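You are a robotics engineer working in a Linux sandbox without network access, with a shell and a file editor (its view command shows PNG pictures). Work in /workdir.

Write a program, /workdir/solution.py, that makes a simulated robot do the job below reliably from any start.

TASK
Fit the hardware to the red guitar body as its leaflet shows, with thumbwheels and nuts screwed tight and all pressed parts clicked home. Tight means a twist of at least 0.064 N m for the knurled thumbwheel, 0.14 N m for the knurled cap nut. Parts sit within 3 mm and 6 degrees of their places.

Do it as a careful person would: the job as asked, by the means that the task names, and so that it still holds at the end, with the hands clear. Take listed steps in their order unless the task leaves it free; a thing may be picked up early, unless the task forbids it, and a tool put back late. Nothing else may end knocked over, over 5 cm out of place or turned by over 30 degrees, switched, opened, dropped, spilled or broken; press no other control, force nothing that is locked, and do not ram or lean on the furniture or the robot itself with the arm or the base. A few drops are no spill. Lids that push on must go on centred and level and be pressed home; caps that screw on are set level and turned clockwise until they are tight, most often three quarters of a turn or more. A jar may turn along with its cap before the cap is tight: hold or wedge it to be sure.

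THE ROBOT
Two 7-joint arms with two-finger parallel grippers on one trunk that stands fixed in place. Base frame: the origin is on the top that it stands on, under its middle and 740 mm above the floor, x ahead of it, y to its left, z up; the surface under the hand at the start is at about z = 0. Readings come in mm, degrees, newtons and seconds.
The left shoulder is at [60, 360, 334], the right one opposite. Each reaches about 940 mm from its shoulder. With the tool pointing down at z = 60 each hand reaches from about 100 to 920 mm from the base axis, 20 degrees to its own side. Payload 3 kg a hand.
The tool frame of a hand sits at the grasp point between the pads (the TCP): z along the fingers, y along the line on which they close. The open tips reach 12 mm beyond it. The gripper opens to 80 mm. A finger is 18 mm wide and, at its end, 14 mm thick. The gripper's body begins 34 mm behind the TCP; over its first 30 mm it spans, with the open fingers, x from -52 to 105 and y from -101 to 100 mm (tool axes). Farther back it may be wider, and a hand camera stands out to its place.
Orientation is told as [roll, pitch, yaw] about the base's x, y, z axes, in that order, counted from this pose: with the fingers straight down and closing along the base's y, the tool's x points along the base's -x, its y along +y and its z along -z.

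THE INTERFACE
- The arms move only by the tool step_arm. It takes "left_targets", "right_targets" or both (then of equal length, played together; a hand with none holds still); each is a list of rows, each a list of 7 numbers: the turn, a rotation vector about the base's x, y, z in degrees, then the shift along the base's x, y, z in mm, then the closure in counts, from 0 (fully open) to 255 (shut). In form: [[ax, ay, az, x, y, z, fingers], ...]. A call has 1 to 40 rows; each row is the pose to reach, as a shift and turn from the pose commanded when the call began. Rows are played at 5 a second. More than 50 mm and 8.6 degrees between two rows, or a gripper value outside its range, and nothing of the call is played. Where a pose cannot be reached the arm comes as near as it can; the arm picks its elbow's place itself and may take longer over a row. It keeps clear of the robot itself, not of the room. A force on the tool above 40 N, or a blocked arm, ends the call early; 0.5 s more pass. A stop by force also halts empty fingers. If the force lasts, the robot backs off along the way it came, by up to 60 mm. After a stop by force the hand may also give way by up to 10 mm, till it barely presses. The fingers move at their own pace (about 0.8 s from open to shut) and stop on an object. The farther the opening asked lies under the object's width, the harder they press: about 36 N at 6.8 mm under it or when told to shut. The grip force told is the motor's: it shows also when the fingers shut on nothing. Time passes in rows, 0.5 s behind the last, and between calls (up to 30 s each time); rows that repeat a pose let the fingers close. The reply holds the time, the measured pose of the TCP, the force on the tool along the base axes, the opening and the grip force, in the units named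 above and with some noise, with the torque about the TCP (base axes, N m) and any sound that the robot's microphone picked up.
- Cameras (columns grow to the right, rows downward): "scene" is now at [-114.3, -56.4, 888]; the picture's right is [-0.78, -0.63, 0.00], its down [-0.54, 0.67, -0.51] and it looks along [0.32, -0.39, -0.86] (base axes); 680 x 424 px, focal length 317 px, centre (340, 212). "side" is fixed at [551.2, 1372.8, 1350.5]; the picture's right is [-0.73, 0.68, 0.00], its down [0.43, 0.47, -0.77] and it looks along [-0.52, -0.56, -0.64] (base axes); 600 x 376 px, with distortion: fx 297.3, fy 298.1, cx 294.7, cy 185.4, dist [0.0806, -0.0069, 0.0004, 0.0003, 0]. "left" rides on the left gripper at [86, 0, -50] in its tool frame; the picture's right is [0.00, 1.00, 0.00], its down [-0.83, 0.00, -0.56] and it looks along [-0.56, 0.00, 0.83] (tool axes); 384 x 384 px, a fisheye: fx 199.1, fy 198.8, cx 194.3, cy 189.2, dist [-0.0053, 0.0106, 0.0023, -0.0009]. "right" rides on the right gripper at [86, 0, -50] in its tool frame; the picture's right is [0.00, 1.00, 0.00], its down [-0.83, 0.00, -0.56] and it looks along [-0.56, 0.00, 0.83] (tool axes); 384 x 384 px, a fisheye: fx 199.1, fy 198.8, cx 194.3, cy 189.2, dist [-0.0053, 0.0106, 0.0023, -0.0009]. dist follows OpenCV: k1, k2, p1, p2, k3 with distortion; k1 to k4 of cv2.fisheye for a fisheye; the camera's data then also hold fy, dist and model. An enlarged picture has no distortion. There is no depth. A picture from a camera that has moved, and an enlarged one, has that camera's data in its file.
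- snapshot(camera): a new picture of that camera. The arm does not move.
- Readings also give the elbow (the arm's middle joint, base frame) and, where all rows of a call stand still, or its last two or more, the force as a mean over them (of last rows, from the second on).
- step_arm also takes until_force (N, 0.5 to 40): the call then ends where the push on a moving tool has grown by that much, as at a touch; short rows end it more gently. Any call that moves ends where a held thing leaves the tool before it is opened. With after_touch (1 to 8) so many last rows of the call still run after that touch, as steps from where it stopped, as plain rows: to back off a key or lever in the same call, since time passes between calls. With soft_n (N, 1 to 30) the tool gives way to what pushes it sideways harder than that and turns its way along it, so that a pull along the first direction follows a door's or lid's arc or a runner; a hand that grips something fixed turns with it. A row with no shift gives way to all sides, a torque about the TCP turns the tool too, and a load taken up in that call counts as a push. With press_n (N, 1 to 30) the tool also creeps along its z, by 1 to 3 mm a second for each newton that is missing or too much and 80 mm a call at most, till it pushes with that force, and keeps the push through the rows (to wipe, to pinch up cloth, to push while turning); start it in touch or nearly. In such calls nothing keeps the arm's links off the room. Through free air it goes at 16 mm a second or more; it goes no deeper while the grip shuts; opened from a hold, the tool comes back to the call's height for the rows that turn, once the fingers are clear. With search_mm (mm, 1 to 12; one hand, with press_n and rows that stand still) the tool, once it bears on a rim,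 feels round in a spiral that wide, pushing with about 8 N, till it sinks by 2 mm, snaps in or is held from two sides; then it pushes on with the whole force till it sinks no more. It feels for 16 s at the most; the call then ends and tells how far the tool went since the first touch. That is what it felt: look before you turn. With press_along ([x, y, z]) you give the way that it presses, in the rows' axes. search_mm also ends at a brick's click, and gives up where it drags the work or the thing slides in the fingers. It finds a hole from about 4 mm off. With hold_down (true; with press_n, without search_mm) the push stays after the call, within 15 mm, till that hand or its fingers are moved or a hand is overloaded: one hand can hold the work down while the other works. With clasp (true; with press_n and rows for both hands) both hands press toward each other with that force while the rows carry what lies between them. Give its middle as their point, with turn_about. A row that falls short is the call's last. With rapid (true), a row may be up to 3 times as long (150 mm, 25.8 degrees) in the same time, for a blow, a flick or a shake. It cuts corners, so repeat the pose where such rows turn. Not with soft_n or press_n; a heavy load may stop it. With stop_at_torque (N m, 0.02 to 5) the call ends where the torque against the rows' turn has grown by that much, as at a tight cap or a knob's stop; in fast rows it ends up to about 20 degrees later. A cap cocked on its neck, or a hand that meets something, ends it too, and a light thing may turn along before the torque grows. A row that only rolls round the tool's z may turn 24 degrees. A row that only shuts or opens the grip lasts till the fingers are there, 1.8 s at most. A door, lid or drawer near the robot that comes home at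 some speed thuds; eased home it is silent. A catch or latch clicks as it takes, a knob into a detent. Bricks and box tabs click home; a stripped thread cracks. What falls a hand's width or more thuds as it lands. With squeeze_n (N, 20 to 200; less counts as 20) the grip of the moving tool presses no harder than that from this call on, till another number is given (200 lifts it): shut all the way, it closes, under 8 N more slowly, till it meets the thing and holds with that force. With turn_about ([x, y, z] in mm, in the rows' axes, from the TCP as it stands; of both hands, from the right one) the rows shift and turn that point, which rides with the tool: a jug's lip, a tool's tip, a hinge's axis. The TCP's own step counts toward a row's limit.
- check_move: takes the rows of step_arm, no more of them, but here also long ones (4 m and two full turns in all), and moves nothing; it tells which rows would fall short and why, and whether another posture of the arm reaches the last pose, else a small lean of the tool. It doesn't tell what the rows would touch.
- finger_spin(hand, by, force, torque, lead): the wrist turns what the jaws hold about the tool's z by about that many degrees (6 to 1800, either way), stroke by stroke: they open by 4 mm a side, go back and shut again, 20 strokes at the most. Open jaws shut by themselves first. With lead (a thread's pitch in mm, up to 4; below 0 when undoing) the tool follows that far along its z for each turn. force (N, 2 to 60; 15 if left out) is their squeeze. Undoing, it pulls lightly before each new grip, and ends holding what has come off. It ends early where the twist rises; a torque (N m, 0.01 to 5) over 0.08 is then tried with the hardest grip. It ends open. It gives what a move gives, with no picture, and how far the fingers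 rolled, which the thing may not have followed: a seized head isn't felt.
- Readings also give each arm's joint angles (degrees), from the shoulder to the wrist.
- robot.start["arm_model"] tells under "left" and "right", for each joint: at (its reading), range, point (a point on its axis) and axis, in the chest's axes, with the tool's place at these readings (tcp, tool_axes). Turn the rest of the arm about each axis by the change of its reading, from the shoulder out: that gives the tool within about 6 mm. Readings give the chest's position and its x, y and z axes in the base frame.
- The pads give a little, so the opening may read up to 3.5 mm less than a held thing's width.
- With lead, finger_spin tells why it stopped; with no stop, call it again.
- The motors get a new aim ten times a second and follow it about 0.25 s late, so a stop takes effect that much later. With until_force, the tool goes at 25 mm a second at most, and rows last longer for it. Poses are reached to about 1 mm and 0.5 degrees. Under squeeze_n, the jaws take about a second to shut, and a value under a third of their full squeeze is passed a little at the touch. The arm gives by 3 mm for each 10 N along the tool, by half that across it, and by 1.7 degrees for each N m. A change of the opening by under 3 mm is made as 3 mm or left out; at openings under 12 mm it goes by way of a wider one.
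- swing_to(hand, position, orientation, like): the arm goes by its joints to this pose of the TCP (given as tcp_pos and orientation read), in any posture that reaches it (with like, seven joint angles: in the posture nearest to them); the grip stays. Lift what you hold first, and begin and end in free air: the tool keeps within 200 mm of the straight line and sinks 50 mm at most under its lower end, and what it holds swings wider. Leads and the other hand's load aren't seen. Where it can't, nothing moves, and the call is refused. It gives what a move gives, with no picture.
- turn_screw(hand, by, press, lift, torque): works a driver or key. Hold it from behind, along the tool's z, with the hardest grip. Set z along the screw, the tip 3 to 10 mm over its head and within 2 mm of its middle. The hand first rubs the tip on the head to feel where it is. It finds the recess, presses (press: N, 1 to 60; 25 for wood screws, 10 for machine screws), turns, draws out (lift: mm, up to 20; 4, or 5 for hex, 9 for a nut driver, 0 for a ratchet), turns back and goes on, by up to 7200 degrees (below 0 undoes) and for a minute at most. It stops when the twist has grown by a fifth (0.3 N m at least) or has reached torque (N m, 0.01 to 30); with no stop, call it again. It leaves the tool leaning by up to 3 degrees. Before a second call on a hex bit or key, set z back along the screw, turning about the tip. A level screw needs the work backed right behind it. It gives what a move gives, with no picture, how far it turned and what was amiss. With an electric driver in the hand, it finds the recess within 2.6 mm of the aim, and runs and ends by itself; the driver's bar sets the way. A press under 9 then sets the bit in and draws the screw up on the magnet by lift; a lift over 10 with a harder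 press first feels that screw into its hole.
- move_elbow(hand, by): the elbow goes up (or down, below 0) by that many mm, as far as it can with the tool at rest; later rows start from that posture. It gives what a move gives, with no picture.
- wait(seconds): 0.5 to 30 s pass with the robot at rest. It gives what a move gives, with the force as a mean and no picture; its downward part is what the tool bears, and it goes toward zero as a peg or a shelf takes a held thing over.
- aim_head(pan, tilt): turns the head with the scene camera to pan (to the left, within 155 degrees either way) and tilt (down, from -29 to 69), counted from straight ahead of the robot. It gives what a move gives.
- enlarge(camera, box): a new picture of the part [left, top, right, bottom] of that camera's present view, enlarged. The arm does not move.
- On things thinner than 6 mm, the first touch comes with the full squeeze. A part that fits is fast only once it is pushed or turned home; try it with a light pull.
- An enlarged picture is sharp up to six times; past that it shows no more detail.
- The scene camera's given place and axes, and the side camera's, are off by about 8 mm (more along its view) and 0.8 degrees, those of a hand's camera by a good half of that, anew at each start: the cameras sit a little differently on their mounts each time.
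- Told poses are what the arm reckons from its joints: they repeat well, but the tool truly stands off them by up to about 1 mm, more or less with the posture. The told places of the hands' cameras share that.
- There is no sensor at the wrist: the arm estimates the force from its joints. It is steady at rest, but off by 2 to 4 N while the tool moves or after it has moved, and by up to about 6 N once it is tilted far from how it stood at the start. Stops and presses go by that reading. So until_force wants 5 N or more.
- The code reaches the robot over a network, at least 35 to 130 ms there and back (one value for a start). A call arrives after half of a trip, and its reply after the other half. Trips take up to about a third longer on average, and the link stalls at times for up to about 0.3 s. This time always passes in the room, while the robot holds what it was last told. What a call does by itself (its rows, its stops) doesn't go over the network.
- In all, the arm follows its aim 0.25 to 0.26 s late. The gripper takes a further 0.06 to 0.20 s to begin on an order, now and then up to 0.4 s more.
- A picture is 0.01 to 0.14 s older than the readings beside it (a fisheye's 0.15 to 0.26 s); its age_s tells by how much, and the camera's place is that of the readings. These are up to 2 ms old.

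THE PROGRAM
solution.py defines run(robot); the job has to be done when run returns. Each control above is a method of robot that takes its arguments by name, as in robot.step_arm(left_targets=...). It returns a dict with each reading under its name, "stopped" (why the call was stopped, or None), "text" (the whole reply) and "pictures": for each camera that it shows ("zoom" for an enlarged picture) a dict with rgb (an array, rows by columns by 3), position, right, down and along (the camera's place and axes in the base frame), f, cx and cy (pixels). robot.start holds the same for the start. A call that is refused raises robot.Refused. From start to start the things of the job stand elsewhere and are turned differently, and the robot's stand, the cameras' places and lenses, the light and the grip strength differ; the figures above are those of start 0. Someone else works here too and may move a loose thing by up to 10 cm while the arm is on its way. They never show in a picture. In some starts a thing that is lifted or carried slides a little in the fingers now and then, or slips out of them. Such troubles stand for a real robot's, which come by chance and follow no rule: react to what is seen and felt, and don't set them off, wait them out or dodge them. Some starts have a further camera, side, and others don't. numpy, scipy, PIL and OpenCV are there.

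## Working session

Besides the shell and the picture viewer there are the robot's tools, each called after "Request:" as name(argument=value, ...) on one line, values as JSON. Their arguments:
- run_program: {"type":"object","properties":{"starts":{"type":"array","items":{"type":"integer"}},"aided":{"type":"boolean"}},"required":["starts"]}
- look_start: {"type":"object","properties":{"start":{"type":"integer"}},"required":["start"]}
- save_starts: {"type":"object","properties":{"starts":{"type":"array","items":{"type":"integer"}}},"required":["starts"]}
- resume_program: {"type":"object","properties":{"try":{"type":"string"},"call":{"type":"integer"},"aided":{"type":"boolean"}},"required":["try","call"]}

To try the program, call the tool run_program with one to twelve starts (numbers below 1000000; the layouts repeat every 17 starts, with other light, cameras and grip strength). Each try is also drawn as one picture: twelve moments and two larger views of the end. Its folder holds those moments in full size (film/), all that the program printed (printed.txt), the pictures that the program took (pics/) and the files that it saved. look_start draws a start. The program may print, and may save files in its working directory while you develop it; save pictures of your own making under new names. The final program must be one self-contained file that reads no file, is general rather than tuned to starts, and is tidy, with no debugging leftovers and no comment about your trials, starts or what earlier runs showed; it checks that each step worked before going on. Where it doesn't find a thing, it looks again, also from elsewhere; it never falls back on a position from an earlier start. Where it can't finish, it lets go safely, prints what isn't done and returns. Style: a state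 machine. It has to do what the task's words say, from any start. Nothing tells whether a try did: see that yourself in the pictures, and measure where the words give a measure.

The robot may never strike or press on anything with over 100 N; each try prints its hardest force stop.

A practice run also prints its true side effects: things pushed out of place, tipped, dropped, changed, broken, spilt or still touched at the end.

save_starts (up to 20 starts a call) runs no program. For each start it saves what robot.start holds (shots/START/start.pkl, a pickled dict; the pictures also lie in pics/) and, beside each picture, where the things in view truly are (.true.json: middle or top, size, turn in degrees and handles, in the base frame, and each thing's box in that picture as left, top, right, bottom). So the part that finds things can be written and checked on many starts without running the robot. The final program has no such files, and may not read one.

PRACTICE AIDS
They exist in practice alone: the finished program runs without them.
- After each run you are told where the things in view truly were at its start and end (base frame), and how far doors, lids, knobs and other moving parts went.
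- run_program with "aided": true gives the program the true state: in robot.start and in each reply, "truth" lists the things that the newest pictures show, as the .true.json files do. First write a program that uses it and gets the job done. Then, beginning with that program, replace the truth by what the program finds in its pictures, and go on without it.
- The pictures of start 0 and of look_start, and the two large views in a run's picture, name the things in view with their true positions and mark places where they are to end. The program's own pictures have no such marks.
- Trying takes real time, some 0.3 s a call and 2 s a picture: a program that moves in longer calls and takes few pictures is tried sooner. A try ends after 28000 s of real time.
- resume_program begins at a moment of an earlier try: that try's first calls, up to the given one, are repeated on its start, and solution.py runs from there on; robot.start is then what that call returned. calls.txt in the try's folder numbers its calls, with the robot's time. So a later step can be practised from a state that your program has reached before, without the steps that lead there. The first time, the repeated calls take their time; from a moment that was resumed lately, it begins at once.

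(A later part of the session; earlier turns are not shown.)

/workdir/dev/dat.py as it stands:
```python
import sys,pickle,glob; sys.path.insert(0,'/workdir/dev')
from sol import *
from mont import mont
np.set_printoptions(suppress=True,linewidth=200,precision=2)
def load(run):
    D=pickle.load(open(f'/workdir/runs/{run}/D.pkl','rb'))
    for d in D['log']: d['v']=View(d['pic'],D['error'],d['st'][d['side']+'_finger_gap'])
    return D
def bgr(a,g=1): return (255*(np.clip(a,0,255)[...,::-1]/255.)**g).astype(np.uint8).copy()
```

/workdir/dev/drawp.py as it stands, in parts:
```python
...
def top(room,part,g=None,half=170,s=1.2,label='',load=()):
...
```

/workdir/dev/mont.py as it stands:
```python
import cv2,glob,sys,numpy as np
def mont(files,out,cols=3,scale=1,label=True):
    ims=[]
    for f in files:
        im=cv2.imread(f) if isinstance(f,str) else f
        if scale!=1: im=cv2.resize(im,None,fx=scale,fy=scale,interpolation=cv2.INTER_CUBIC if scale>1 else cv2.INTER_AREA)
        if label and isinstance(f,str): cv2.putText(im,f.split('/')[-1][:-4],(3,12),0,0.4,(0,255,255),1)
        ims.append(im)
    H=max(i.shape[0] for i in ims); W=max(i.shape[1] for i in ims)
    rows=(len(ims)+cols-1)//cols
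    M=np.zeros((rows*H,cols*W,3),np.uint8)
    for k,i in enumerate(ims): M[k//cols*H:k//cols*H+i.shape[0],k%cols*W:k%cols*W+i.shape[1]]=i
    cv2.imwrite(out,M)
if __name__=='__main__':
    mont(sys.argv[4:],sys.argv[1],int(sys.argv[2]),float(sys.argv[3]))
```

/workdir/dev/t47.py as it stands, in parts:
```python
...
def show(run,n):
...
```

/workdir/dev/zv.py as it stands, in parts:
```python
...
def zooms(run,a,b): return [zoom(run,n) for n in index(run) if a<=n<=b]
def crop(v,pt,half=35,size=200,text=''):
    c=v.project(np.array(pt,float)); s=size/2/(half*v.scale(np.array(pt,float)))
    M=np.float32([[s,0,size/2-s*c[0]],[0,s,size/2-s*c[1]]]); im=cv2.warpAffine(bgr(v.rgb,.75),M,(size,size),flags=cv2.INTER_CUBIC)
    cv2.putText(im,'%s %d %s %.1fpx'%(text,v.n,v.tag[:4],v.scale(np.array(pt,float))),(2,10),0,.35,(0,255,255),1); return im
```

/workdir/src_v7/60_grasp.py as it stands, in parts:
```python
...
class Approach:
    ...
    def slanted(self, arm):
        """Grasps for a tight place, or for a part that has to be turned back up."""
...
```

```bash
cd /workdir; sed -n 150,420p src/50_arm.py; grep -n "def hand_boxes" -A32 src/*.py | cut -d- -f3- | head -60
```

```text
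    def shorten(self, path):
        short = [path[0]]
        while len(path) > 1:
            far = next(k for k in range(len(path) - 1, 0, -1) if k == 1 or self.passable(path[0], path[k]))
            path = path[far:]
            short.append(path[0])
        return short

    # -- moving

    def call(self, name, **arguments):
        try:
            self.reply = getattr(self.robot, name)(**arguments)
        except self.robot.Refused as refusal:
            raise Setback(f"{name} was refused: {refusal}")
        self.settled = name == "wait"
        self.snapped |= "snap" in self.reply["text"].partition("heard")[2]
        return self.reply["stopped"]

    def settle(self):
        if not self.settled:
            self.call("wait", seconds=0.5)

    def swing(self, q, halvings=3):
        """One stage of a journey; False if the robot will not take that posture.

        What the robot refuses is done in halves, and a last short piece in a straight line, which needs less room.
        """
        T = self.kinematics.frames(q)[0, -1]
        angles = Rotation.from_matrix((T @ FINGERS_DOWN)[:3, :3]).as_euler("xyz", degrees=True)
        try:
            stopped = self.call("swing_to", hand=self.side, position=T[:3, 3].tolist(), orientation=angles.tolist(),
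                                like=q.tolist())
        except Setback:
            far = np.abs(q - self.joints).max()
            if halvings and far > 12:
                return self.swing((self.joints + q) / 2, halvings - 1) and self.swing(q, halvings - 1)
            stopped = far < 25 and self.move(T, pace=20)
        if stopped:
            raise Setback(f"the swing was stopped: {stopped}")
        reached, meant = self.kinematics.balls(self.kinematics.frames([self.joints, q]))
        off = np.linalg.norm(reached - meant, axis=1)[self.kinematics.BALLS[:, 0] > 2]
        if off.max() > 70 or off[-1] > 15:
            self.refused.append(q)
            return False
        return True

    def journey(self, goal):
        """Swings to a posture through free air, in stages short enough to stay on the checked path; False if it cannot."""
        for _ in range(6):
            path, stages = self.from_refused(goal) > 4 and self.route(goal), []
            if not path:
                break
            for a, b in zip(path, path[1:]):
                roll = np.clip(25 + 2 * self.headroom(np.linspace(a, b, 9)), 40, 180)
                count = max(np.abs((b - a) * self.JOINT_COST).max() / 45, abs(b[6] - a[6]) / roll)
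                stages += list(np.linspace(a, b, 2 + int(count))[1:])
            if all(self.swing(q) for q in stages):
                self.arrival, self.way = goal, UP
                self.settle()
                return True
        return False

    def travel(self, goal):
        if not self.journey(goal):
            raise Setback(f"the {self.side} arm cannot swing there")

    def go(self, T):
        """Travels to a tool pose; False if the arm cannot."""
        posture, _ = self.plan(T)
        return posture is not None and self.journey(posture)

    def park(self):
        self.rest = np.array(self.PARKED[self.side], float)
        self.travel(self.rest)

    def rows(self, target, pace, start=None):
        start = self.tool if start is None else start
        step = np.r_[turn_between(start, target), target[:3, 3] - start[:3, 3]]
        count = int(np.ceil(max(np.linalg.norm(step[3:]) / pace, np.linalg.norm(step[:3]) / 7, 1)))
        return [[*(step * k / count).tolist(), self.closure] for k in range(1, count + 1)]

    def play(self, rows, **options):
        return self.call("step_arm", **{f"{self.side}_targets": rows}, **options)

    def move(self, target, pace=30, **options):
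        """Moves the tool in a straight line at `pace` mm a row; returns why it stopped, if it did."""
        while True:
            rows = self.rows(target, pace)
            stopped = self.play(rows[:40], **options)
            if stopped or len(rows) <= 40:
                return stopped

    def glide(self, target, pace=30):
        """A straight move that has to get there untouched."""
        stopped = self.move(target, pace)
        if stopped or np.linalg.norm(self.tool[:3, 3] - target[:3, 3]) > 12:
            raise Setback(f"the move fell short: {stopped or 'out of reach'}")

    def ease(self, target, pace=30, within=0.25):
        """Moves the tool to a pose and takes up what the motors fall short by."""
        for _ in range(4):
            self.settle()
            if (np.linalg.norm(self.tool[:3, 3] - target[:3, 3]) < 4 * within
                    and max(apart(self.tool, target), np.linalg.norm(turn_between(self.tool, target))) < within):
                break
            self.glide(target, pace)

    def rise(self, by=np.inf):
        """Draws the hand back up; if the arm cannot do that in a straight line, to where its last journey ended."""
        height = min(self.hover(self.tool), self.tool[2, 3] + by)
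        if self.tool[2, 3] < height - 1:
            stopped = self.move(pose(*(height - self.tool[2, 3]) * self.way) @ self.tool, pace=15)
            if "force" in (stopped or "") or (self.tool[2, 3] < height - 12 and not self.swing(self.arrival)):
                raise Setback(f"the hand does not get up: {stopped or 'out of reach'}")

    def press(self, force, rows=8, **options):
        return self.play([[0, 0, 0, 0, 0, 0, self.closure]] * rows, press_n=force, **options)

    def relax(self):
        """Takes back the push that is left after a touch or a press."""
        self.settle()
        if self.read("ft_force")[2] > 6:
            self.move(raised(self.tool, 0.3 * (self.read("ft_force")[2] - 2)), pace=3)

    def set_gap(self, gap):
        self.closure = int(np.clip(round(255 * (1 - gap / 80)), 0, 255))
        self.play([[0, 0, 0, 0, 0, 0, self.closure]])

    # -- looking

    def look(self, point, half):
        """A picture that reaches about `half` mm round a point."""
        self.settle()
        local = carry(inverse(self.tool @ CAMERA @ twist(self.error[:6])), np.array(point, float))
        corners = (local[:2] + half * np.linalg.norm(local) / local[2] * np.array([(-1, -1), (-1, 1), (1, -1), (1, 1)]))
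        off_axis = np.linalg.norm(corners, axis=1, keepdims=True)
        pixels = self.lens["f"] * unit(corners) * np.arctan2(off_axis, local[2]) + (self.lens["cx"], self.lens["cy"])
        size = self.lens["rgb"].shape[0]
        side = int(np.clip(np.ptp(pixels, axis=0).mean(), size / 6, size))
        left, top = np.clip(np.round(pixels.mean(0) - side / 2), 0, size - side).astype(int).tolist()
        reply = self.robot.enlarge(camera=self.side, box=[left, top, left + side, top + side])
        return View(reply["pictures"]["zoom"], self.error, self.read("finger_gap"))

    def in_sight(self, q, point):
        """Whether the camera sees a point past the room and both arms."""
        frames = self.kinematics.frames(q)
        eye = (frames[0, -1] @ CAMERA)[:3, 3]
        ray = (eye + np.linspace(0.1, 0.9, 17)[:, None] * (point - eye))[None]
        own = self.kinematics.BALLS[:, 0] < 5
        others, radii = self.other.bulk()
        return min(self.room.distance(ray).min() + 10, ball_gap(ray, np.zeros(17), others[None], radii)[0],
                   ball_gap(ray, np.zeros(17), self.kinematics.balls(frames)[:, own], self.kinematics.BALLS[own, 4])[0]) > 0

    def face(self, point, distance, yaws=range(-135, 181, 45), pitch=24, toward=UP):
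        """Takes the camera to where it looks at a point, as nearly from the side `toward` as it can; False if it cannot."""
        point, best, chosen = np.array(point, float), np.inf, None
        rays = [toward] + [pose(yaw=bearing, pitch=slant)[:3, 2] for slant in (15, 30, 45) for bearing in range(0, 360, 45)]
        for off, ray in sorted(zip(np.degrees(np.arccos(np.minimum(np.dot(rays, toward), 1))), rays), key=lambda ray: ray[0]):
            for yaw in yaws:
                if 4 * off >= best:
                    break
                aim = twist((0, 0, 0, *np.degrees(np.arccos(ray[2])) * unit(np.cross(UP, ray))))
                camera = aim @ pose(yaw=yaw, pitch=pitch) @ FINGERS_DOWN @ CAMERA
                camera[:3, 3] = point + distance * ray
                q, cost = self.plan(camera @ inverse(CAMERA))
                cost += 4 * off
                if cost < best and self.in_sight(q, point):
                    best, chosen = cost, q
        return chosen is not None and self.journey(chosen)


def ball_gap(points, radii, centres, centre_radii):
    """The least gap between two sets of balls, for each row."""
    square = dot(points, points)[:, :, None] + dot(centres, centres)[:, None] - 2 * points @ np.swapaxes(centres, 1, 2)
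    return (np.sqrt(np.maximum(square, 0)) - radii[:, None] - centre_radii).min((1, 2))
src/20_shape.py:90:def hand_boxes(gap):
    """The gripper's body, its camera and, last, its fingers, as boxes in the tool frame."""
    boxes = [((-14, -93, -40), (14, 93, -34)), ((-20, -102, -160), (20, 102, -40)), ((-32, -45, -115), (32, 45, -75)),
             ((-52, -18, -90), (-20, 18, -45)), ((20, -14, -100), (105, 14, -58)), ((72, -14, -85), (95, 14, -48.7))]
    for half_width, inner, outer, back, front in ((9, 0, 14.5, -6, 12), (9, 8, 20, -14, -6), (10, 10, 27, -34, -14)):
        boxes.append(((-half_width, gap / 2 + inner, back), (half_width, gap / 2 + outer, front)))
        boxes.append(((-half_width, -gap / 2 - outer, back), (half_width, -gap / 2 - inner, front)))
    return np.array(boxes, float)


@cache
def hand_skin():
    """Points on one shut finger, and on those faces of the hand and the wrist that may meet something."""
    boxes = hand_boxes(0)
    body = [box_skin(np.maximum(low, (-200, -200, high[2] - 25)), high, 13) for low, high in boxes[:-6]]
    wrist = [at_height(disc(0, 0, 100, 0).outline(15)[0], z) for z in (-110, -160, -210)]
    return np.vstack([box_skin(low, high, 6.1) for low, high in boxes[-6::2]]), np.vstack(body + wrist)


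@dataclass
class Shape:
    """A rigid thing: solid blocks, and marks (holes, dots) on them. Its origin lies under its middle."""
    blocks: list
    marks: list = field(default_factory=list)

    def __post_init__(self):
        self.outlines = [(block, *block.outline(max(1.0, min(block.length, block.width, 30) / 12)))
                         for block in self.blocks + self.marks]

    @cached_property
    def corners(self):
        """Points on the upper and lower rims of all its blocks and marks."""
        return np.vstack([at_height(rim[::2], z) for block, rim, _ in self.outlines for z in {block.foot, block.top}])
```

```bash
cd /workdir; cat > dev/t51.py <<'E'
from t47 import *
from drawp import top
ims=[]
for x in sys.argv[1:]:
    r,n=x.split('@'); job,a=show(r,int(n)); part=job.chores[0]
    gs=a.slanted(job.right); ims.append(top(job.room,part,gs[0] if gs else None,half=190,s=1.1,label='%s c%.0f'%(x,gs[0].cost if gs else 0)))
while len(ims)%3: ims.append(ims[0]*0)
cv2.imwrite('pics/t51.png',np.vstack([np.hstack(ims[k:k+3]) for k in range(0,len(ims),3)]))
E
for r in 415 416 419 420 421 410; do ls runs/040_start$r/s0*.pkl | xargs -n1 basename | tr -d 's.pkl' | tr '\n' ' ' | cut -c1-330; echo; done
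```

```text
0030 0119 0123 0145 0149 0163 0168 0197 0280 0286 0291 0309 0364 0370 0375 0396 0418 0447 0462 0509 0526 0556 0594 0600 0621 0640 0646 0676 0680 0705 0710 0748 0753 0790 

0032 0123 0127 0162 0166 0180 0240 0262 0268 0301 0306 0326 0330 0352 0357 0372 0380 0411 0416 0429 0466 0485 0489 0514 0518 0532 0566 0570 0580 0594 0624 0628 0638 0652 0672 0677 0684 0698 0713 0717 0727 0741 0758 0763 0773 0787 0802 0806 0816 0830 0852 0858 0862 0876 

0032 0117 0122 0145 0153 0168 0172 0187 0191 0205 0209 0225 0229 0244 0248 0263 0264 0278 0294 0309 0341 0359 0369 0375 0389 0416 0433 0461 0477 0483 0511 0516 0531 0532 0548 0552 0615 0645 0649 0664 0668 0682 0690 0704 0705 0720 0750 0916 0920 0940 

0032 0117 0123 0150 0156 0170 0201 0219 0268 0320 0365 0416 0483 0543 0547 0573 0581 0595 0621 0635 0640 0668 0673 0691 0711 0719 0735 0752 0763 0780 0800 0825 0842 0872 0887 0893 0921 0938 0956 0996 

0031 0122 0126 0154 0158 0172 0178 0203 0211 0225 0230 0255 0259 0279 0283 0302 0352 0357 0414 0419 0453 0458 0514 0520 0560 0566 0618 0623 0660 0666 0720 0726 0761 0766 

0030 0115 0120 0148 0152 0168 0199 0212 0216 0228 0234 0254 0278 0289 0304 0333 0351 0355 0383 0387 0401 0431 0454 0460 0484 0488 0505 0541 0555 0559 0585 0589 0604 0609 0645 0721 0727 0764 0770 0790 0794 0808 0812 0826 0827 0841 0871 
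```

```bash
cd /workdir; python3 dev/t51.py 040_start415@163 040_start415@309 040_start415@396 040_start416@532 040_start419@548 040_start421@302 040_start410@604 040_start422@574 040_start418@411 2>&1 | tail -60
```

```text
040_start415 163 output jack [ 527. -302.    0.] lie59 yaw-78 r470
   right w16 c776 tilt13 bite0.7 clear0.6 reach53 left0 plan31
   right w16 c781 tilt15 bite0.7 clear0.6 reach52 left0 plan31
   left w16 c1309 tilt16 bite-0.0 clear0.6 reach-2 left1 plan86
   left w16 c3256 tilt14 bite0.7 clear0.6 reach-3 left1 plan85
   move 1102 right topple inf cpu 8
040_start415 309 output jack [ 530. -204.    0.] lie59 yaw178 r495
   right w16 c40017 tilt56 bite-5.6 clear-17.4 reach94 left1 plan77
   right w16 c43926 tilt39 bite-7.3 clear-17.5 reach88 left0 planinf
   left w16 c40028 tilt56 bite-5.6 clear-17.4 reach96 left1 plan110
   left w16 c42707 tilt49 bite-6.8 clear-17.5 reach97 left0 plan111
   move inf right topple inf cpu 8
040_start415 396 output jack [ 530. -181.    0.] lie146 yaw175 r503
   right w16 c30019 tilt19 bite-5.4 clear-12.1 reach81 left82 planinf
   right w16 c30644 tilt36 bite-5.2 clear-12.2 reach89 left67 plan75
   left w16 c28550 tilt25 bite-6.3 clear-12.1 reach107 left51 planinf
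   left w16 c29006 tilt25 bite-6.6 clear-12.1 reach108 left52 planinf
   move inf right topple inf cpu 8
040_start416 532 pickguard [ 229. -476.    0.] lie15 yaw163 r205
   right w48 c7564 tilt9 bite-0.1 clear-4.7 reach-0 left1 planinf
   right w48 c8054 tilt11 bite-0.3 clear-5.0 reach7 left0 plan259
   left w48 c208071 tilt18 bite-5.1 clear-15.0 reach-46 left1 planinf
   left w48 c220131 tilt28 bite-5.3 clear-15.3 reach-47 left3 planinf
   move inf right topple inf cpu 7
040_start419 548 toggle switch [416. 103.   0.] lie112 yaw-175 r584
   right w4 c1468 tilt46 bite0.4 clear1.7 reach54 left23 plan69
   right w4 c3533 tilt1 bite-1.1 clear-0.2 reach99 left42 plan69
   left w4 c1442 tilt46 bite-0.3 clear0.6 reach39 left22 plan100
   left w4 c3684 tilt0 bite-1.1 clear-0.2 reach55 left66 plan103
   move 752 right topple inf cpu 8
040_start421 302 switch cap [ 496. -449.    0.] lie90 yaw91 r445
   right w11 c8282 tilt1 bite-2.7 clear-3.2 reach64 left52 plan30
   right w11 c8392 tilt1 bite-1.8 clear-4.0 reach64 left52 plan29
   left w18 c227585 tilt43 bite-6.1 clear-41.3 reach-25 left90 planinf
   left w18 c227969 tilt39 bite-5.4 clear-39.9 reach-29 left90 planinf
   move inf right topple inf cpu 7
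040_start410 604 control panel [237. 218.   0.] lie137 yaw-136 r604
   right w43 c1145 tilt23 bite2.4 clear19.5 reach94 left100 plan60
   right w43 c1195 tilt25 bite2.0 clear19.5 reach93 left102 plan59
   left w43 c1168 tilt16 bite2.9 clear38.4 reach18 left90 plan173
   left w43 c1208 tilt14 bite2.9 clear39.1 reach17 left89 plan179
   move 1255 right topple inf cpu 10
040_start422 574 pickguard [ 471. -155.    0.] lie161 yaw-6 r459
   right w48 c36620 tilt30 bite-1.2 clear-18.2 reach35 left82 plan107
   right w48 c36965 tilt30 bite-1.2 clear-18.3 reach36 left82 plan105
   left w48 c36602 tilt30 bite-1.2 clear-18.2 reach106 left82 plan85
   left w48 c36976 tilt30 bite-1.2 clear-18.3 reach106 left82 plan85
   move inf right topple inf cpu 7
040_start418 411 cap nut [ 517. -270.    0.] lie180 yaw-66 r465
   right w18 c3056 tilt13 bite2.5 clear-1.1 reach56 left129 plan31
   right w18 c3595 tilt15 bite0.9 clear-1.0 reach53 left113 plan34
   left w18 c2606 tilt15 bite0.8 clear-0.1 reach22 left113 plan82
   left w18 c2999 tilt15 bite0.9 clear-0.6 reach23 left113 plan82
   move 458 left topple inf cpu 7
```

View /workdir/pics/t51.png

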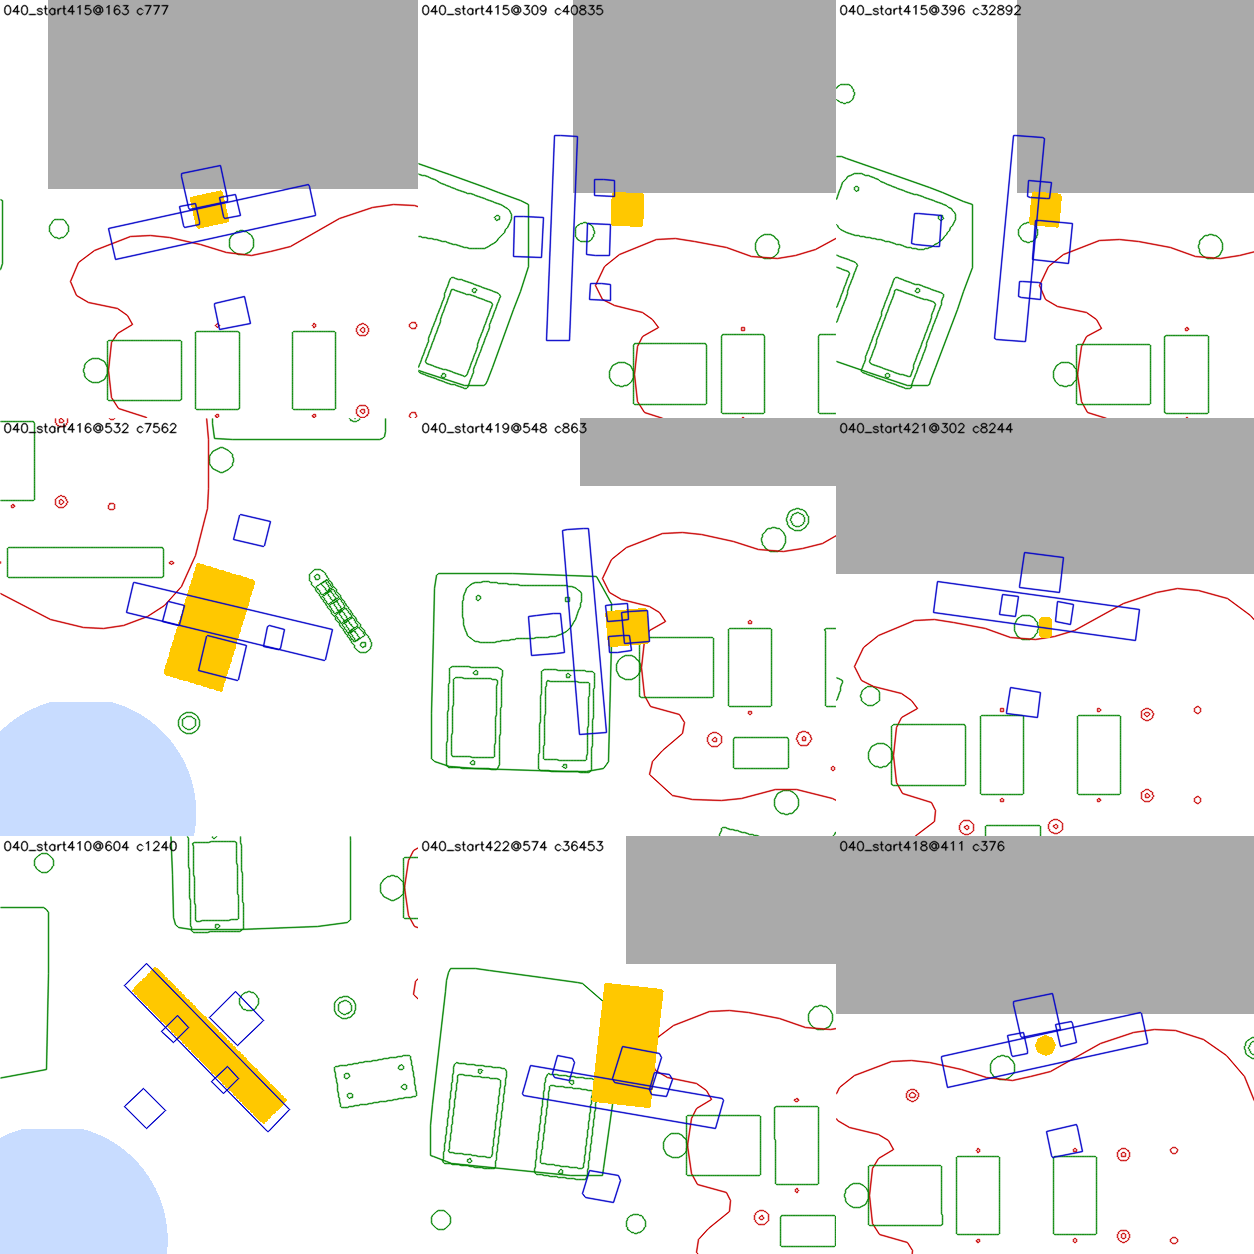

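```bash
cd /workdir; cat src/45_search.py; cat dev/t44.py dev/insp.py dev/t45b.py | head -90
```

```text
# ---------------------------------------------------------------------------------- finding parts

# Plain shapes match more easily by chance; glare dulls the edges of the gold pickup.
LEAST_SCORE = {TAILPIECE: 0.7, THUMBWHEEL: 0.7, CAP_NUT: 0.62, PICKGUARD: 0.8, RING: 0.65, GOLD_PICKUP: 0.37}


def least_score(kind):
    return LEAST_SCORE.get(kind, 0.45)


def colour_miss(tints, colour):
    """How far tints are from a colour; 1 is as far as the light usually takes it. Glare bleaches gold."""
    miss = np.linalg.norm((tints - np.float32(colour)) / np.float32((0.45, 0.1, 0.15)), axis=-1)
    return np.minimum(miss, 1.2 + 0.4 * colour_miss(tints, GLARE)) if colour is GOLD else miss


def draw_plan(views, grid):
    """The bench from above, in two channels of edges and three of tints. Steep views count most."""
    total, cell = np.zeros((*grid.shape[:2], 6), np.float32), grid[1, 0, 0] - grid[0, 0, 0]
    for view in views:
        cells = 8 * np.argwhere(view.shows(grid[::8, ::8]))
        if len(cells):
            window = tuple(slice(max(low - 8, 0), high + 9) for low, high in zip(cells.min(0), cells.max(0)))
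            pixels, blur = view.project(grid[window]), max(0.1, 0.5 * cell * view.f / view.eye[2] - 0.6)
            share = pick(cv2.erode(view.open, np.ones((3, 3))), pixels) * unit(view.eye - grid[window])[..., 2:] ** 8
            edges = edge_field(pick(cv2.GaussianBlur(view.tones, (0, 0), blur), pixels), 1.5)
            total[window] += share * np.dstack([edges, pick(view.tints, pixels), np.ones_like(share)])
    return total[..., :5] / (total[..., 5:] + 0.01)


def plan_cell(kind):
    return 1.5 if not kind.upright.symmetry else 2 if kind.body.width < 20 else 3


@cache
def stencils(kind, cell):
    """For each turn of a part, the directions of its main edges and the places of its colour in a plan."""
    points, tangents = kind.main_edges
    half, made = int(np.hypot(kind.body.length, kind.body.width) / 2 / cell) + 4, []
    for yaw in np.arange(0, kind.symmetry or 1, 70 * cell / kind.radius):
        edge, inner = (np.round(carry(pose(yaw=yaw), spots) / cell).astype(int) + half for spots in (points, kind.probes))
        x, y, _ = carry(pose(yaw=yaw), tangents).T
        stencil = np.zeros((2 * half + 1, 2 * half + 1, 3), np.float32)
        np.add.at(stencil[..., :2], (edge[:, 0], edge[:, 1]), np.c_[x * x - y * y, -2 * x * y] / len(x))
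        np.add.at(stencil[..., 2], (inner[:, 0], inner[:, 1]), 0.5 / len(inner))
        made.append((yaw, stencil))
    return made


def likely_poses(kind, cell, grid, plan, free, count):
    """The poses, seen from above, at which a plan suits a part best."""
    layers = np.dstack([plan[..., :2], np.exp(-colour_miss(plan[..., 2:], kind.colour) ** 2 / 4)])
    layers = cv2.copyMakeBorder(layers, *[len(stencils(kind, cell)[0][1]) // 2] * 4, cv2.BORDER_CONSTANT)
    best, yaws = np.zeros(free.shape, np.float32), np.zeros(free.shape)
    for yaw, stencil in stencils(kind, cell):
        match = cv2.matchTemplate(layers, stencil, cv2.TM_CCORR) * free
        yaws[match > best], best = yaw, np.maximum(match, best)
    peaks = np.argwhere((best > 0.25) & (best == cv2.dilate(best, np.ones((9, 9)))))
    peaks = sorted(map(tuple, peaks), key=lambda peak: -best[peak])[:count]
    return [pose(*grid[peak][:2], yaw=yaws[peak]) for peak in peaks]


def colour_penalty(views, kind, T):
    """What a part's score loses if it has the wrong colour in every view."""
    misses = []
    for view in views:
        spots = carry(T, kind.probes[~kind.shape.hides(kind.probes, carry(inverse(T), view.eye))])
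        if len(spots) > 4 and view.shows(spots).sum() > 4:
            misses.append(colour_miss(np.median(view.sample(view.tints, spots)[view.shows(spots)], 0), kind.colour))
    return 0.2 * max(0, min(misses, default=9) - 0.9) ** 2


def examine(views, kind, T):
    """Refines a part's pose on the views that show it best, and scores it."""
    worth = [view.shows(carry(T, kind.probes)).mean() * unit(view.eye - T[:3, 3])[2] for view in views]
    views = [views[k] for k in np.argsort(worth)[:-4:-1] if worth[k] > 0.35]
    if colour_penalty(views, kind, T) > 1.5:
        return Part(kind, T)
    steps, floor, stereo = np.arange(-3, 3.1), T[2, 3], len(views) > 1
    perches = np.array([0, THUMBWHEEL.height] if kind in (SWITCH, JACK) and stereo else [0])   # a flange can hide a wheel
    turns = steps[::2] * 30 / kind.radius if kind.symmetry else [0]
    T = best_pose(views, kind.shape, T @ offsets(x=steps, y=steps, z=perches, yaw=turns))
    T = fit_shape(views, kind.shape, T, T, (1.5, 1.5, 0.5 * stereo, 0, 0, 2 * bool(kind.symmetry)), (1.5, 1.5))
    score = np.sort([agreement(view, kind.shape, T) for view in views])[-2:].mean() - colour_penalty(views, kind, T)
    T[2, 3] = min(floor + perches, key=lambda z: abs(z - T[2, 3]))
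    return Part(kind, T, score)


def find_parts(views, room, centre, half, wanted, floors=(), leniency=0.0):
    """Sightings in a rectangle of the bench, where such parts are laid out or else at the heights `floors`."""
    bench_views = [view.without(room.guitar_outline) for view in views]
    plans, found = {}, []
    for kind, count in wanted.items():
        for floor in floors or [kind.rest]:
            showing = views if floor > OFF_THE_BENCH else bench_views
            cell, z = plan_cell(kind), 4 * round((floor + np.median(kind.main_edges[0][:, 2]) + 1) / 4)
            if (cell, z) not in plans:
                grid = ground_grid(centre, half, cell, z)
                plans[cell, z] = grid, draw_plan(showing, grid), room.is_free(grid, floor)
            found += [examine(showing, kind, raised(T, floor))
                      for T in likely_poses(kind, cell, *plans[cell, z], 2 * count + 2)]
    return [part for part in found if part.score > least_score(part.kind) - leniency]


def fit_freely(views, coarse, form, T, random):
    """The pose near T, at any height and tilt, that suits close views best. The first view is from above."""
    middle = T @ pose(z=form.height / 2)
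    ray, best = carry(inverse(middle), views[0].eye), np.zeros((1, 6))
    for narrowing, count in ((1, 1201), (0.5, 401), (0.35, 401), (0.2, 401)):
        spread = narrowing * np.array([1.2, 1.2, 6, 12, 12, 2 + 60 / form.radius])
        values = np.resize(best, (count, 6)) + spread * random.normal(size=(count, 6))
        values[::3, 3:5], values[count // 2] = best[0, 3:5], best[0]
        moves = np.tile(np.eye(4), (count, 1, 1))
        moves[:, :3, :3] = Rotation.from_rotvec(values[:, 3:], degrees=True).as_matrix()
        moves[:, :3, 3] = values[:, :3] * (1, 1, 0) + values[:, 2:3] * unit(ray)
        poses = middle @ moves @ inverse(middle) @ T
        order = np.argsort(-evidence(coarse, form.shape, poses))
        best = values[order[:12]]
    return fit_shape(views, form.shape, poses[order[0]], middle, (2, 2, 2, 5, 5, 5), (2, 1.2, 0.7, 0.7))


def study(views, room, part, random):
    """A sighting that tells how a part lies, from close views: in which form, or how it leans on something."""
    kind, floor = part.kind.upright, part.pose[2, 3]
    views = views if floor > OFF_THE_BENCH else [view.without(room.guitar_outline) for view in views]
    coarse, starts = [view.shrunk(max(1, view.scale(part.pose[:3, 3]) / 0.9)) for view in views], [(part.kind, part.pose)]
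    cell = float(np.clip(round(kind.radius / 18, 1), 1, 3))
    for form in kind.forms:
        grid = ground_grid(part.pose[:2, 3], 1.5 * kind.radius + 32, cell, floor + np.median(form.main_edges[0][:, 2]))
        near = np.linalg.norm(grid[..., :2] - part.pose[:2, 3], axis=-1) < 15 + 0.5 * kind.radius
        yaws = range(0, form.symmetry or 1, 90 if abs(form.body.length - form.body.width) < 8 else 180)
        starts += [(form, raised(T, floor) @ pose(yaw=yaw))
                   for T in likely_poses(form, cell, grid, draw_plan(views[:1], grid), near, 2) for yaw in yaws]
    fits = [(form, fit_freely(views, coarse, form, T, random)) for form, T in starts]
    weights = [evidence(views, form.shape, T[None], expected=0.4)[0] for form, T in fits]
    resting = [form_of(kind, T @ form.lie)[0] in kind.forms for form, T in fits]
    form, T = fits[np.argmax(weights + 0.15 * np.abs(weights) * resting)]
    score = np.sort([agreement(view, form.shape, T) for view in views])[-2:].mean() - colour_penalty(views, form, T)
    form, T = form_of(kind, T @ form.lie)
    T[2, 3] = next((z for z in (0, kind.rest, GUITAR_TOP) if abs(z - T[2, 3]) < 2.5), max(T[2, 3], 0))
    return Part(form, T, score, sighted=True)


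def overlap(a, b):
    """Whether two sightings claim the same spot."""
    def inside(a, b):
        return (b.kind.body.distance(carry(inverse(b.pose) @ a.pose, a.kind.probes)) < 0).mean()
    return max(inside(a, b), inside(b, a)) > 0.15


def merit(sighting, known):
    """By how much a sighting of a lost part is better than it needs to be; it loses where other things are known to be."""
    doubts = [0]
    for other in known:
        below, above = sorted((sighting, other), key=lambda part: part.pose[2, 3])
        rise = above.pose[2, 3] - below.pose[2, 3]
        if other.kind.upright is sighting.kind.upright and apart(other.pose, sighting.pose) < 8 + 0.6 * rise:
            return -np.inf
        doubts.append(0.25 * (overlap(sighting, other) and rise < below.kind.height - 4))
    return sighting.score - least_score(sighting.kind) - max(doubts)


def sift(sightings, wanted, known):
    """The surest sightings that can all be true beside the known parts."""
    parts = []
    for part in sorted(sightings, key=lambda part: -part.score):
        if (sum(other.kind.upright is part.kind.upright for other in parts) < wanted[part.kind.upright]
                and not any(overlap(part, other) for other in parts + known)):
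            parts.append(part)
    return parts


class Overview:
    """A picture round a point that can be taken again from the same posture, to see what has changed since."""

    def __init__(self, arm, point, half):
        self.posture, self.point, self.half, self.room = arm.arrival, point, half, arm.room
        self.view, self.parts = arm.look(point, half), [replace(part) for part in arm.room.parts]
        self.over_guitar = encloses(self.room.guitar_outline, pose(*point))

    def novelty(self, view):
        """Where a later view shows something else, other than the bare mat or lacquer."""
        before, corners = self.view, ground_grid(self.point[:2], 100, 200, self.point[2]).reshape(-1, 3)
        warp = cv2.getPerspectiveTransform(np.float32(before.project(corners)), np.float32(view.project(corners)))
        old, shown = (cv2.warpPerspective(image, warp, view.open.shape) for image in (np.float32(before.rgb), before.open))
        exposure = np.median((old + 1) / (view.rgb + np.float32(1)))
        old, new = (cv2.GaussianBlur(np.log(image + 40), (0, 0), 1.2) for image in (old, exposure * view.rgb))
        change = np.maximum(new - cv2.dilate(old, None), cv2.erode(old, None) - new).max(2)
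        shown &= view.open if self.over_guitar else view.without(self.room.guitar_outline).open
        _, red, yellow = np.moveaxis(view.tints, 2, 0)
        bare = (np.hypot(red, yellow) < 0.09) | (red > 0.8 + 0.7 * yellow)
        return ((change > 0.08) & ~bare) * cv2.erode(shown, None, iterations=3)

    def leads(self, view, lost):
        """Guesses at where a lost part lies, one for each new thing in a later view, scored by its size and colour."""
        def moved(parts, others):
            return [part for part in parts if not any(np.abs(part.pose - other.pose).max() < 2 for other in others)]

        kind, now, scale = lost.kind.upright, [part for part in self.room.parts if part is not lost], view.scale(self.point)
        new = self.novelty(view) & ~silhouettes(view, moved(now, self.parts))
        new = cv2.morphologyEx(new, cv2.MORPH_OPEN, np.ones((3, 3)))
        vacated = silhouettes(view, [part for part in moved(self.parts, now) if part.kind.upright is not kind])
        count, labels = cv2.connectedComponents(cv2.dilate(new, None, iterations=4))
        for pixels in (np.argwhere((labels == label) & (new > 0))[:, ::-1] for label in range(1, count)):
            if len(pixels) > 20 * scale ** 2:
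                middle, sides, _ = cv2.minAreaRect(pixels)
                rays = view.at_heights(pixels[::1 + len(pixels) // 150], np.arange(90, -1, -1.0) + kind.height / 2)
                free = Relief(self.room, rays[0, -1], lost, cell=1).distance(rays - kind.height / 2 * UP)
                floor = np.percentile(90 - np.argmax(free <= 0, 1), 70)
                size = min(1, len(pixels) / scale ** 2 / (0.3 * kind.body.length * min(kind.body.width, 2 * kind.height)))
                size *= min(1, (2 * max(kind.radius, 0.6 * kind.height) + 12) * scale / max(sides)) ** 2
                colour = np.exp(-np.percentile(colour_miss(pick(view.tints, pixels), kind.colour), 30) ** 2 / 8)
                score = size * (0.4 + 0.6 * colour) * (1 - 0.6 * pick(vacated, pixels).mean()) * (floor < 88)
                yield Part(kind, pose(*view.at_heights([middle], [floor + kind.height / 2])[0, 0, :2], floor), score)


def silhouettes(view, parts):
    """The pixels that parts cover, with a margin."""
    mask = np.zeros_like(view.open)
    for part in parts:
        pixels = np.round(view.project(carry(part.pose, part.kind.shape.corners)).clip(-1e4, 1e4)).astype(np.int32)
        cv2.fillConvexPoly(mask, cv2.convexHull(pixels), 1)
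    return cv2.dilate(mask, None, iterations=4)


def find_clutter(views, room, centre, half):
    """The outlines of what else stands on the bench. A stand ends just under the parts that rest on it."""
    grid = ground_grid(centre, half, 1.5, 12)
    tints = cv2.GaussianBlur(draw_plan([view.without(room.guitar_outline) for view in views], grid)[..., 2:], (0, 0), 1.5)
    free = room.is_free(grid, 0, foot_radius=150) & (room.distance(grid + 60 * UP) > 45) & (grid[..., 0] > 0)
    for part in room.parts:
        if not part.kind.rest:
            free &= part.kind.body.distance(carry(inverse(part.pose), grid)) > 4
    free = cv2.erode(free.astype(np.uint8), np.ones((7, 7)))
    things = cv2.morphologyEx(free * ((tints[..., 1] > 0.14) | (tints[..., 2] < -0.2)), cv2.MORPH_OPEN, np.ones((13, 13)))
    outlines = []
    for contour in cv2.findContours(things, cv2.RETR_EXTERNAL, cv2.CHAIN_APPROX_SIMPLE)[0]:
        columns, rows = cv2.convexHull(contour)[:, 0].T
        outline = grid[rows, columns, :2]
        rests = [part.kind.rest - 4.5 for part in room.parts if encloses(outline, part.pose)]
        outlines.append(at_height(outline, min(rests, default=30)))
    return outlines
from zv import *
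def strip(run,a,pt,half=22,size=150,n=4):
    vs=[v for v in zooms('038_start%s'%run,a,a+22) if v.tag=='INSPECT'][:n]
    ims=[crop(v,pt,half,size,str(run)) for v in vs]
    return ims+[np.zeros((size,size,3),np.uint8)]*(n-len(ims))
if __name__=='__main__':
    ims=[]
    for run,a,pt in [(309,153,(302,-684,5)),(309,199,(106,-725,5)),(309,424,(125,-741,5)),(309,518,(136,-737,9)),(317,249,(214,-148,5)),(310,480,(237,-797,5))]: ims+=strip(run,a,pt,16)
    for run,a,pt in [(309,655,(311,-594,8)),(309,702,(608,-19,9)),(309,746,(605,-34,8)),(309,794,(612,-13,9)),(309,868,(522,-28,9)),(309,915,(609,-36,7))]: ims+=strip(run,a,pt,18)
    mont(ims,'pics/g1.png',8)
# the INSPECT cases of a batch
from zv import *
def cases(batch='038'):
    out=[]
    for d in sorted(glob.glob('/workdir/runs/%s_start*'%batch)):
        run=d.split('/')[-1]; n=None; seen=set()
        for l in open(d+'/log.txt'):
            m=re.match(r'  \[(\d+) \d+s cpu\d+\] INSPECT',l)
            if m: n=int(m[1])
            if l.startswith('INSPECTED'):
                m=re.match(r'INSPECTED (.*?) \[(.*?)\] yaw(\S+) lie(\S+) -> (\w+) \|(.*)',l); p=np.array([float(v) for v in m[2].split()])
                ts=[np.array(t,float) for t in re.findall(r'\[(-?\d+), (-?\d+), (-?\d+)\] y(\S+) t(\d+)',m[6])]; ts=[t for t in ts if np.linalg.norm(t[:2]-p[:2])<22]
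                key=(m[1],*(p[:2]/3).round(),m[4])
                if key not in seen: out.append(dict(run=run,n=n,kind=m[1],p=p,lie=float(m[4]),ok=m[5]!='SEEK',truth=ts[0] if ts else None))
                seen.add(key)
    return out
def views_of(c):
    idx=index(c['run']); ks=[k for k in idx if k>c['n']]; out=[]
    for k in ks[:4]:
        if idx[k][2]!='INSPECT' or k>c['n']+26: break
        out.append(zoom(c['run'],k))
    return out
if __name__=='__main__':
    cs=cases(); print(len(cs))
    for i,c in enumerate(cs):
        if c['truth'] is None: print(i,c['run'][-3:],c['n'],c['kind'],c['p'],c['lie'],c['ok'],end=' ; ')
from t45 import *
ids=[i for i in range(len(cs)) if i not in FALSE]
with mp.Pool(2) as pool: rs=pool.map(one,ids,1)
print('min merit',sorted(round(r[5],2) for r in rs)[:5])
for r in rs:
    if r[2] is None or abs(r[2]-r[3])>8 or r[6] is not None and np.abs(r[6]).max()>3.5: print('%d %s %s>%.0f m%.2f %s'%(r[0],r[1],r[2],r[3],r[5],r[6]),end=' | ')
print()
```

```bash
cd /workdir; cat > dev/t52.py <<'E'
from zv import *
def strip(run,a,pt,half=22,size=150,n=4):
    vs=[v for v in zooms(run,a,a+22) if v.tag=='INSPECT'][:n]
    ims=[crop(v,pt,half,size,run[-3:]+'@%d'%a) for v in vs]
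    return ims+[np.zeros((size,size,3),np.uint8)]*(n-len(ims))
if __name__=='__main__':
    ims=[]
    for run,a,pt,h in [(412,374,(172,-612,8),25),(412,458,(294,-570,57),30),(412,472,(228,-367,57),30),(417,518,(470,-455,57),25),(417,569,(230,-306,7),25),(419,153,(299,154,21),40),(422,277,(312,-640,10),40),(422,407,(174,-696,10),50)]: ims+=strip('040_start%d'%run,a,pt,h)
    mont(ims,'pics/g1.png',8)
E
python3 dev/t52.py
```

```text
(no output)
```

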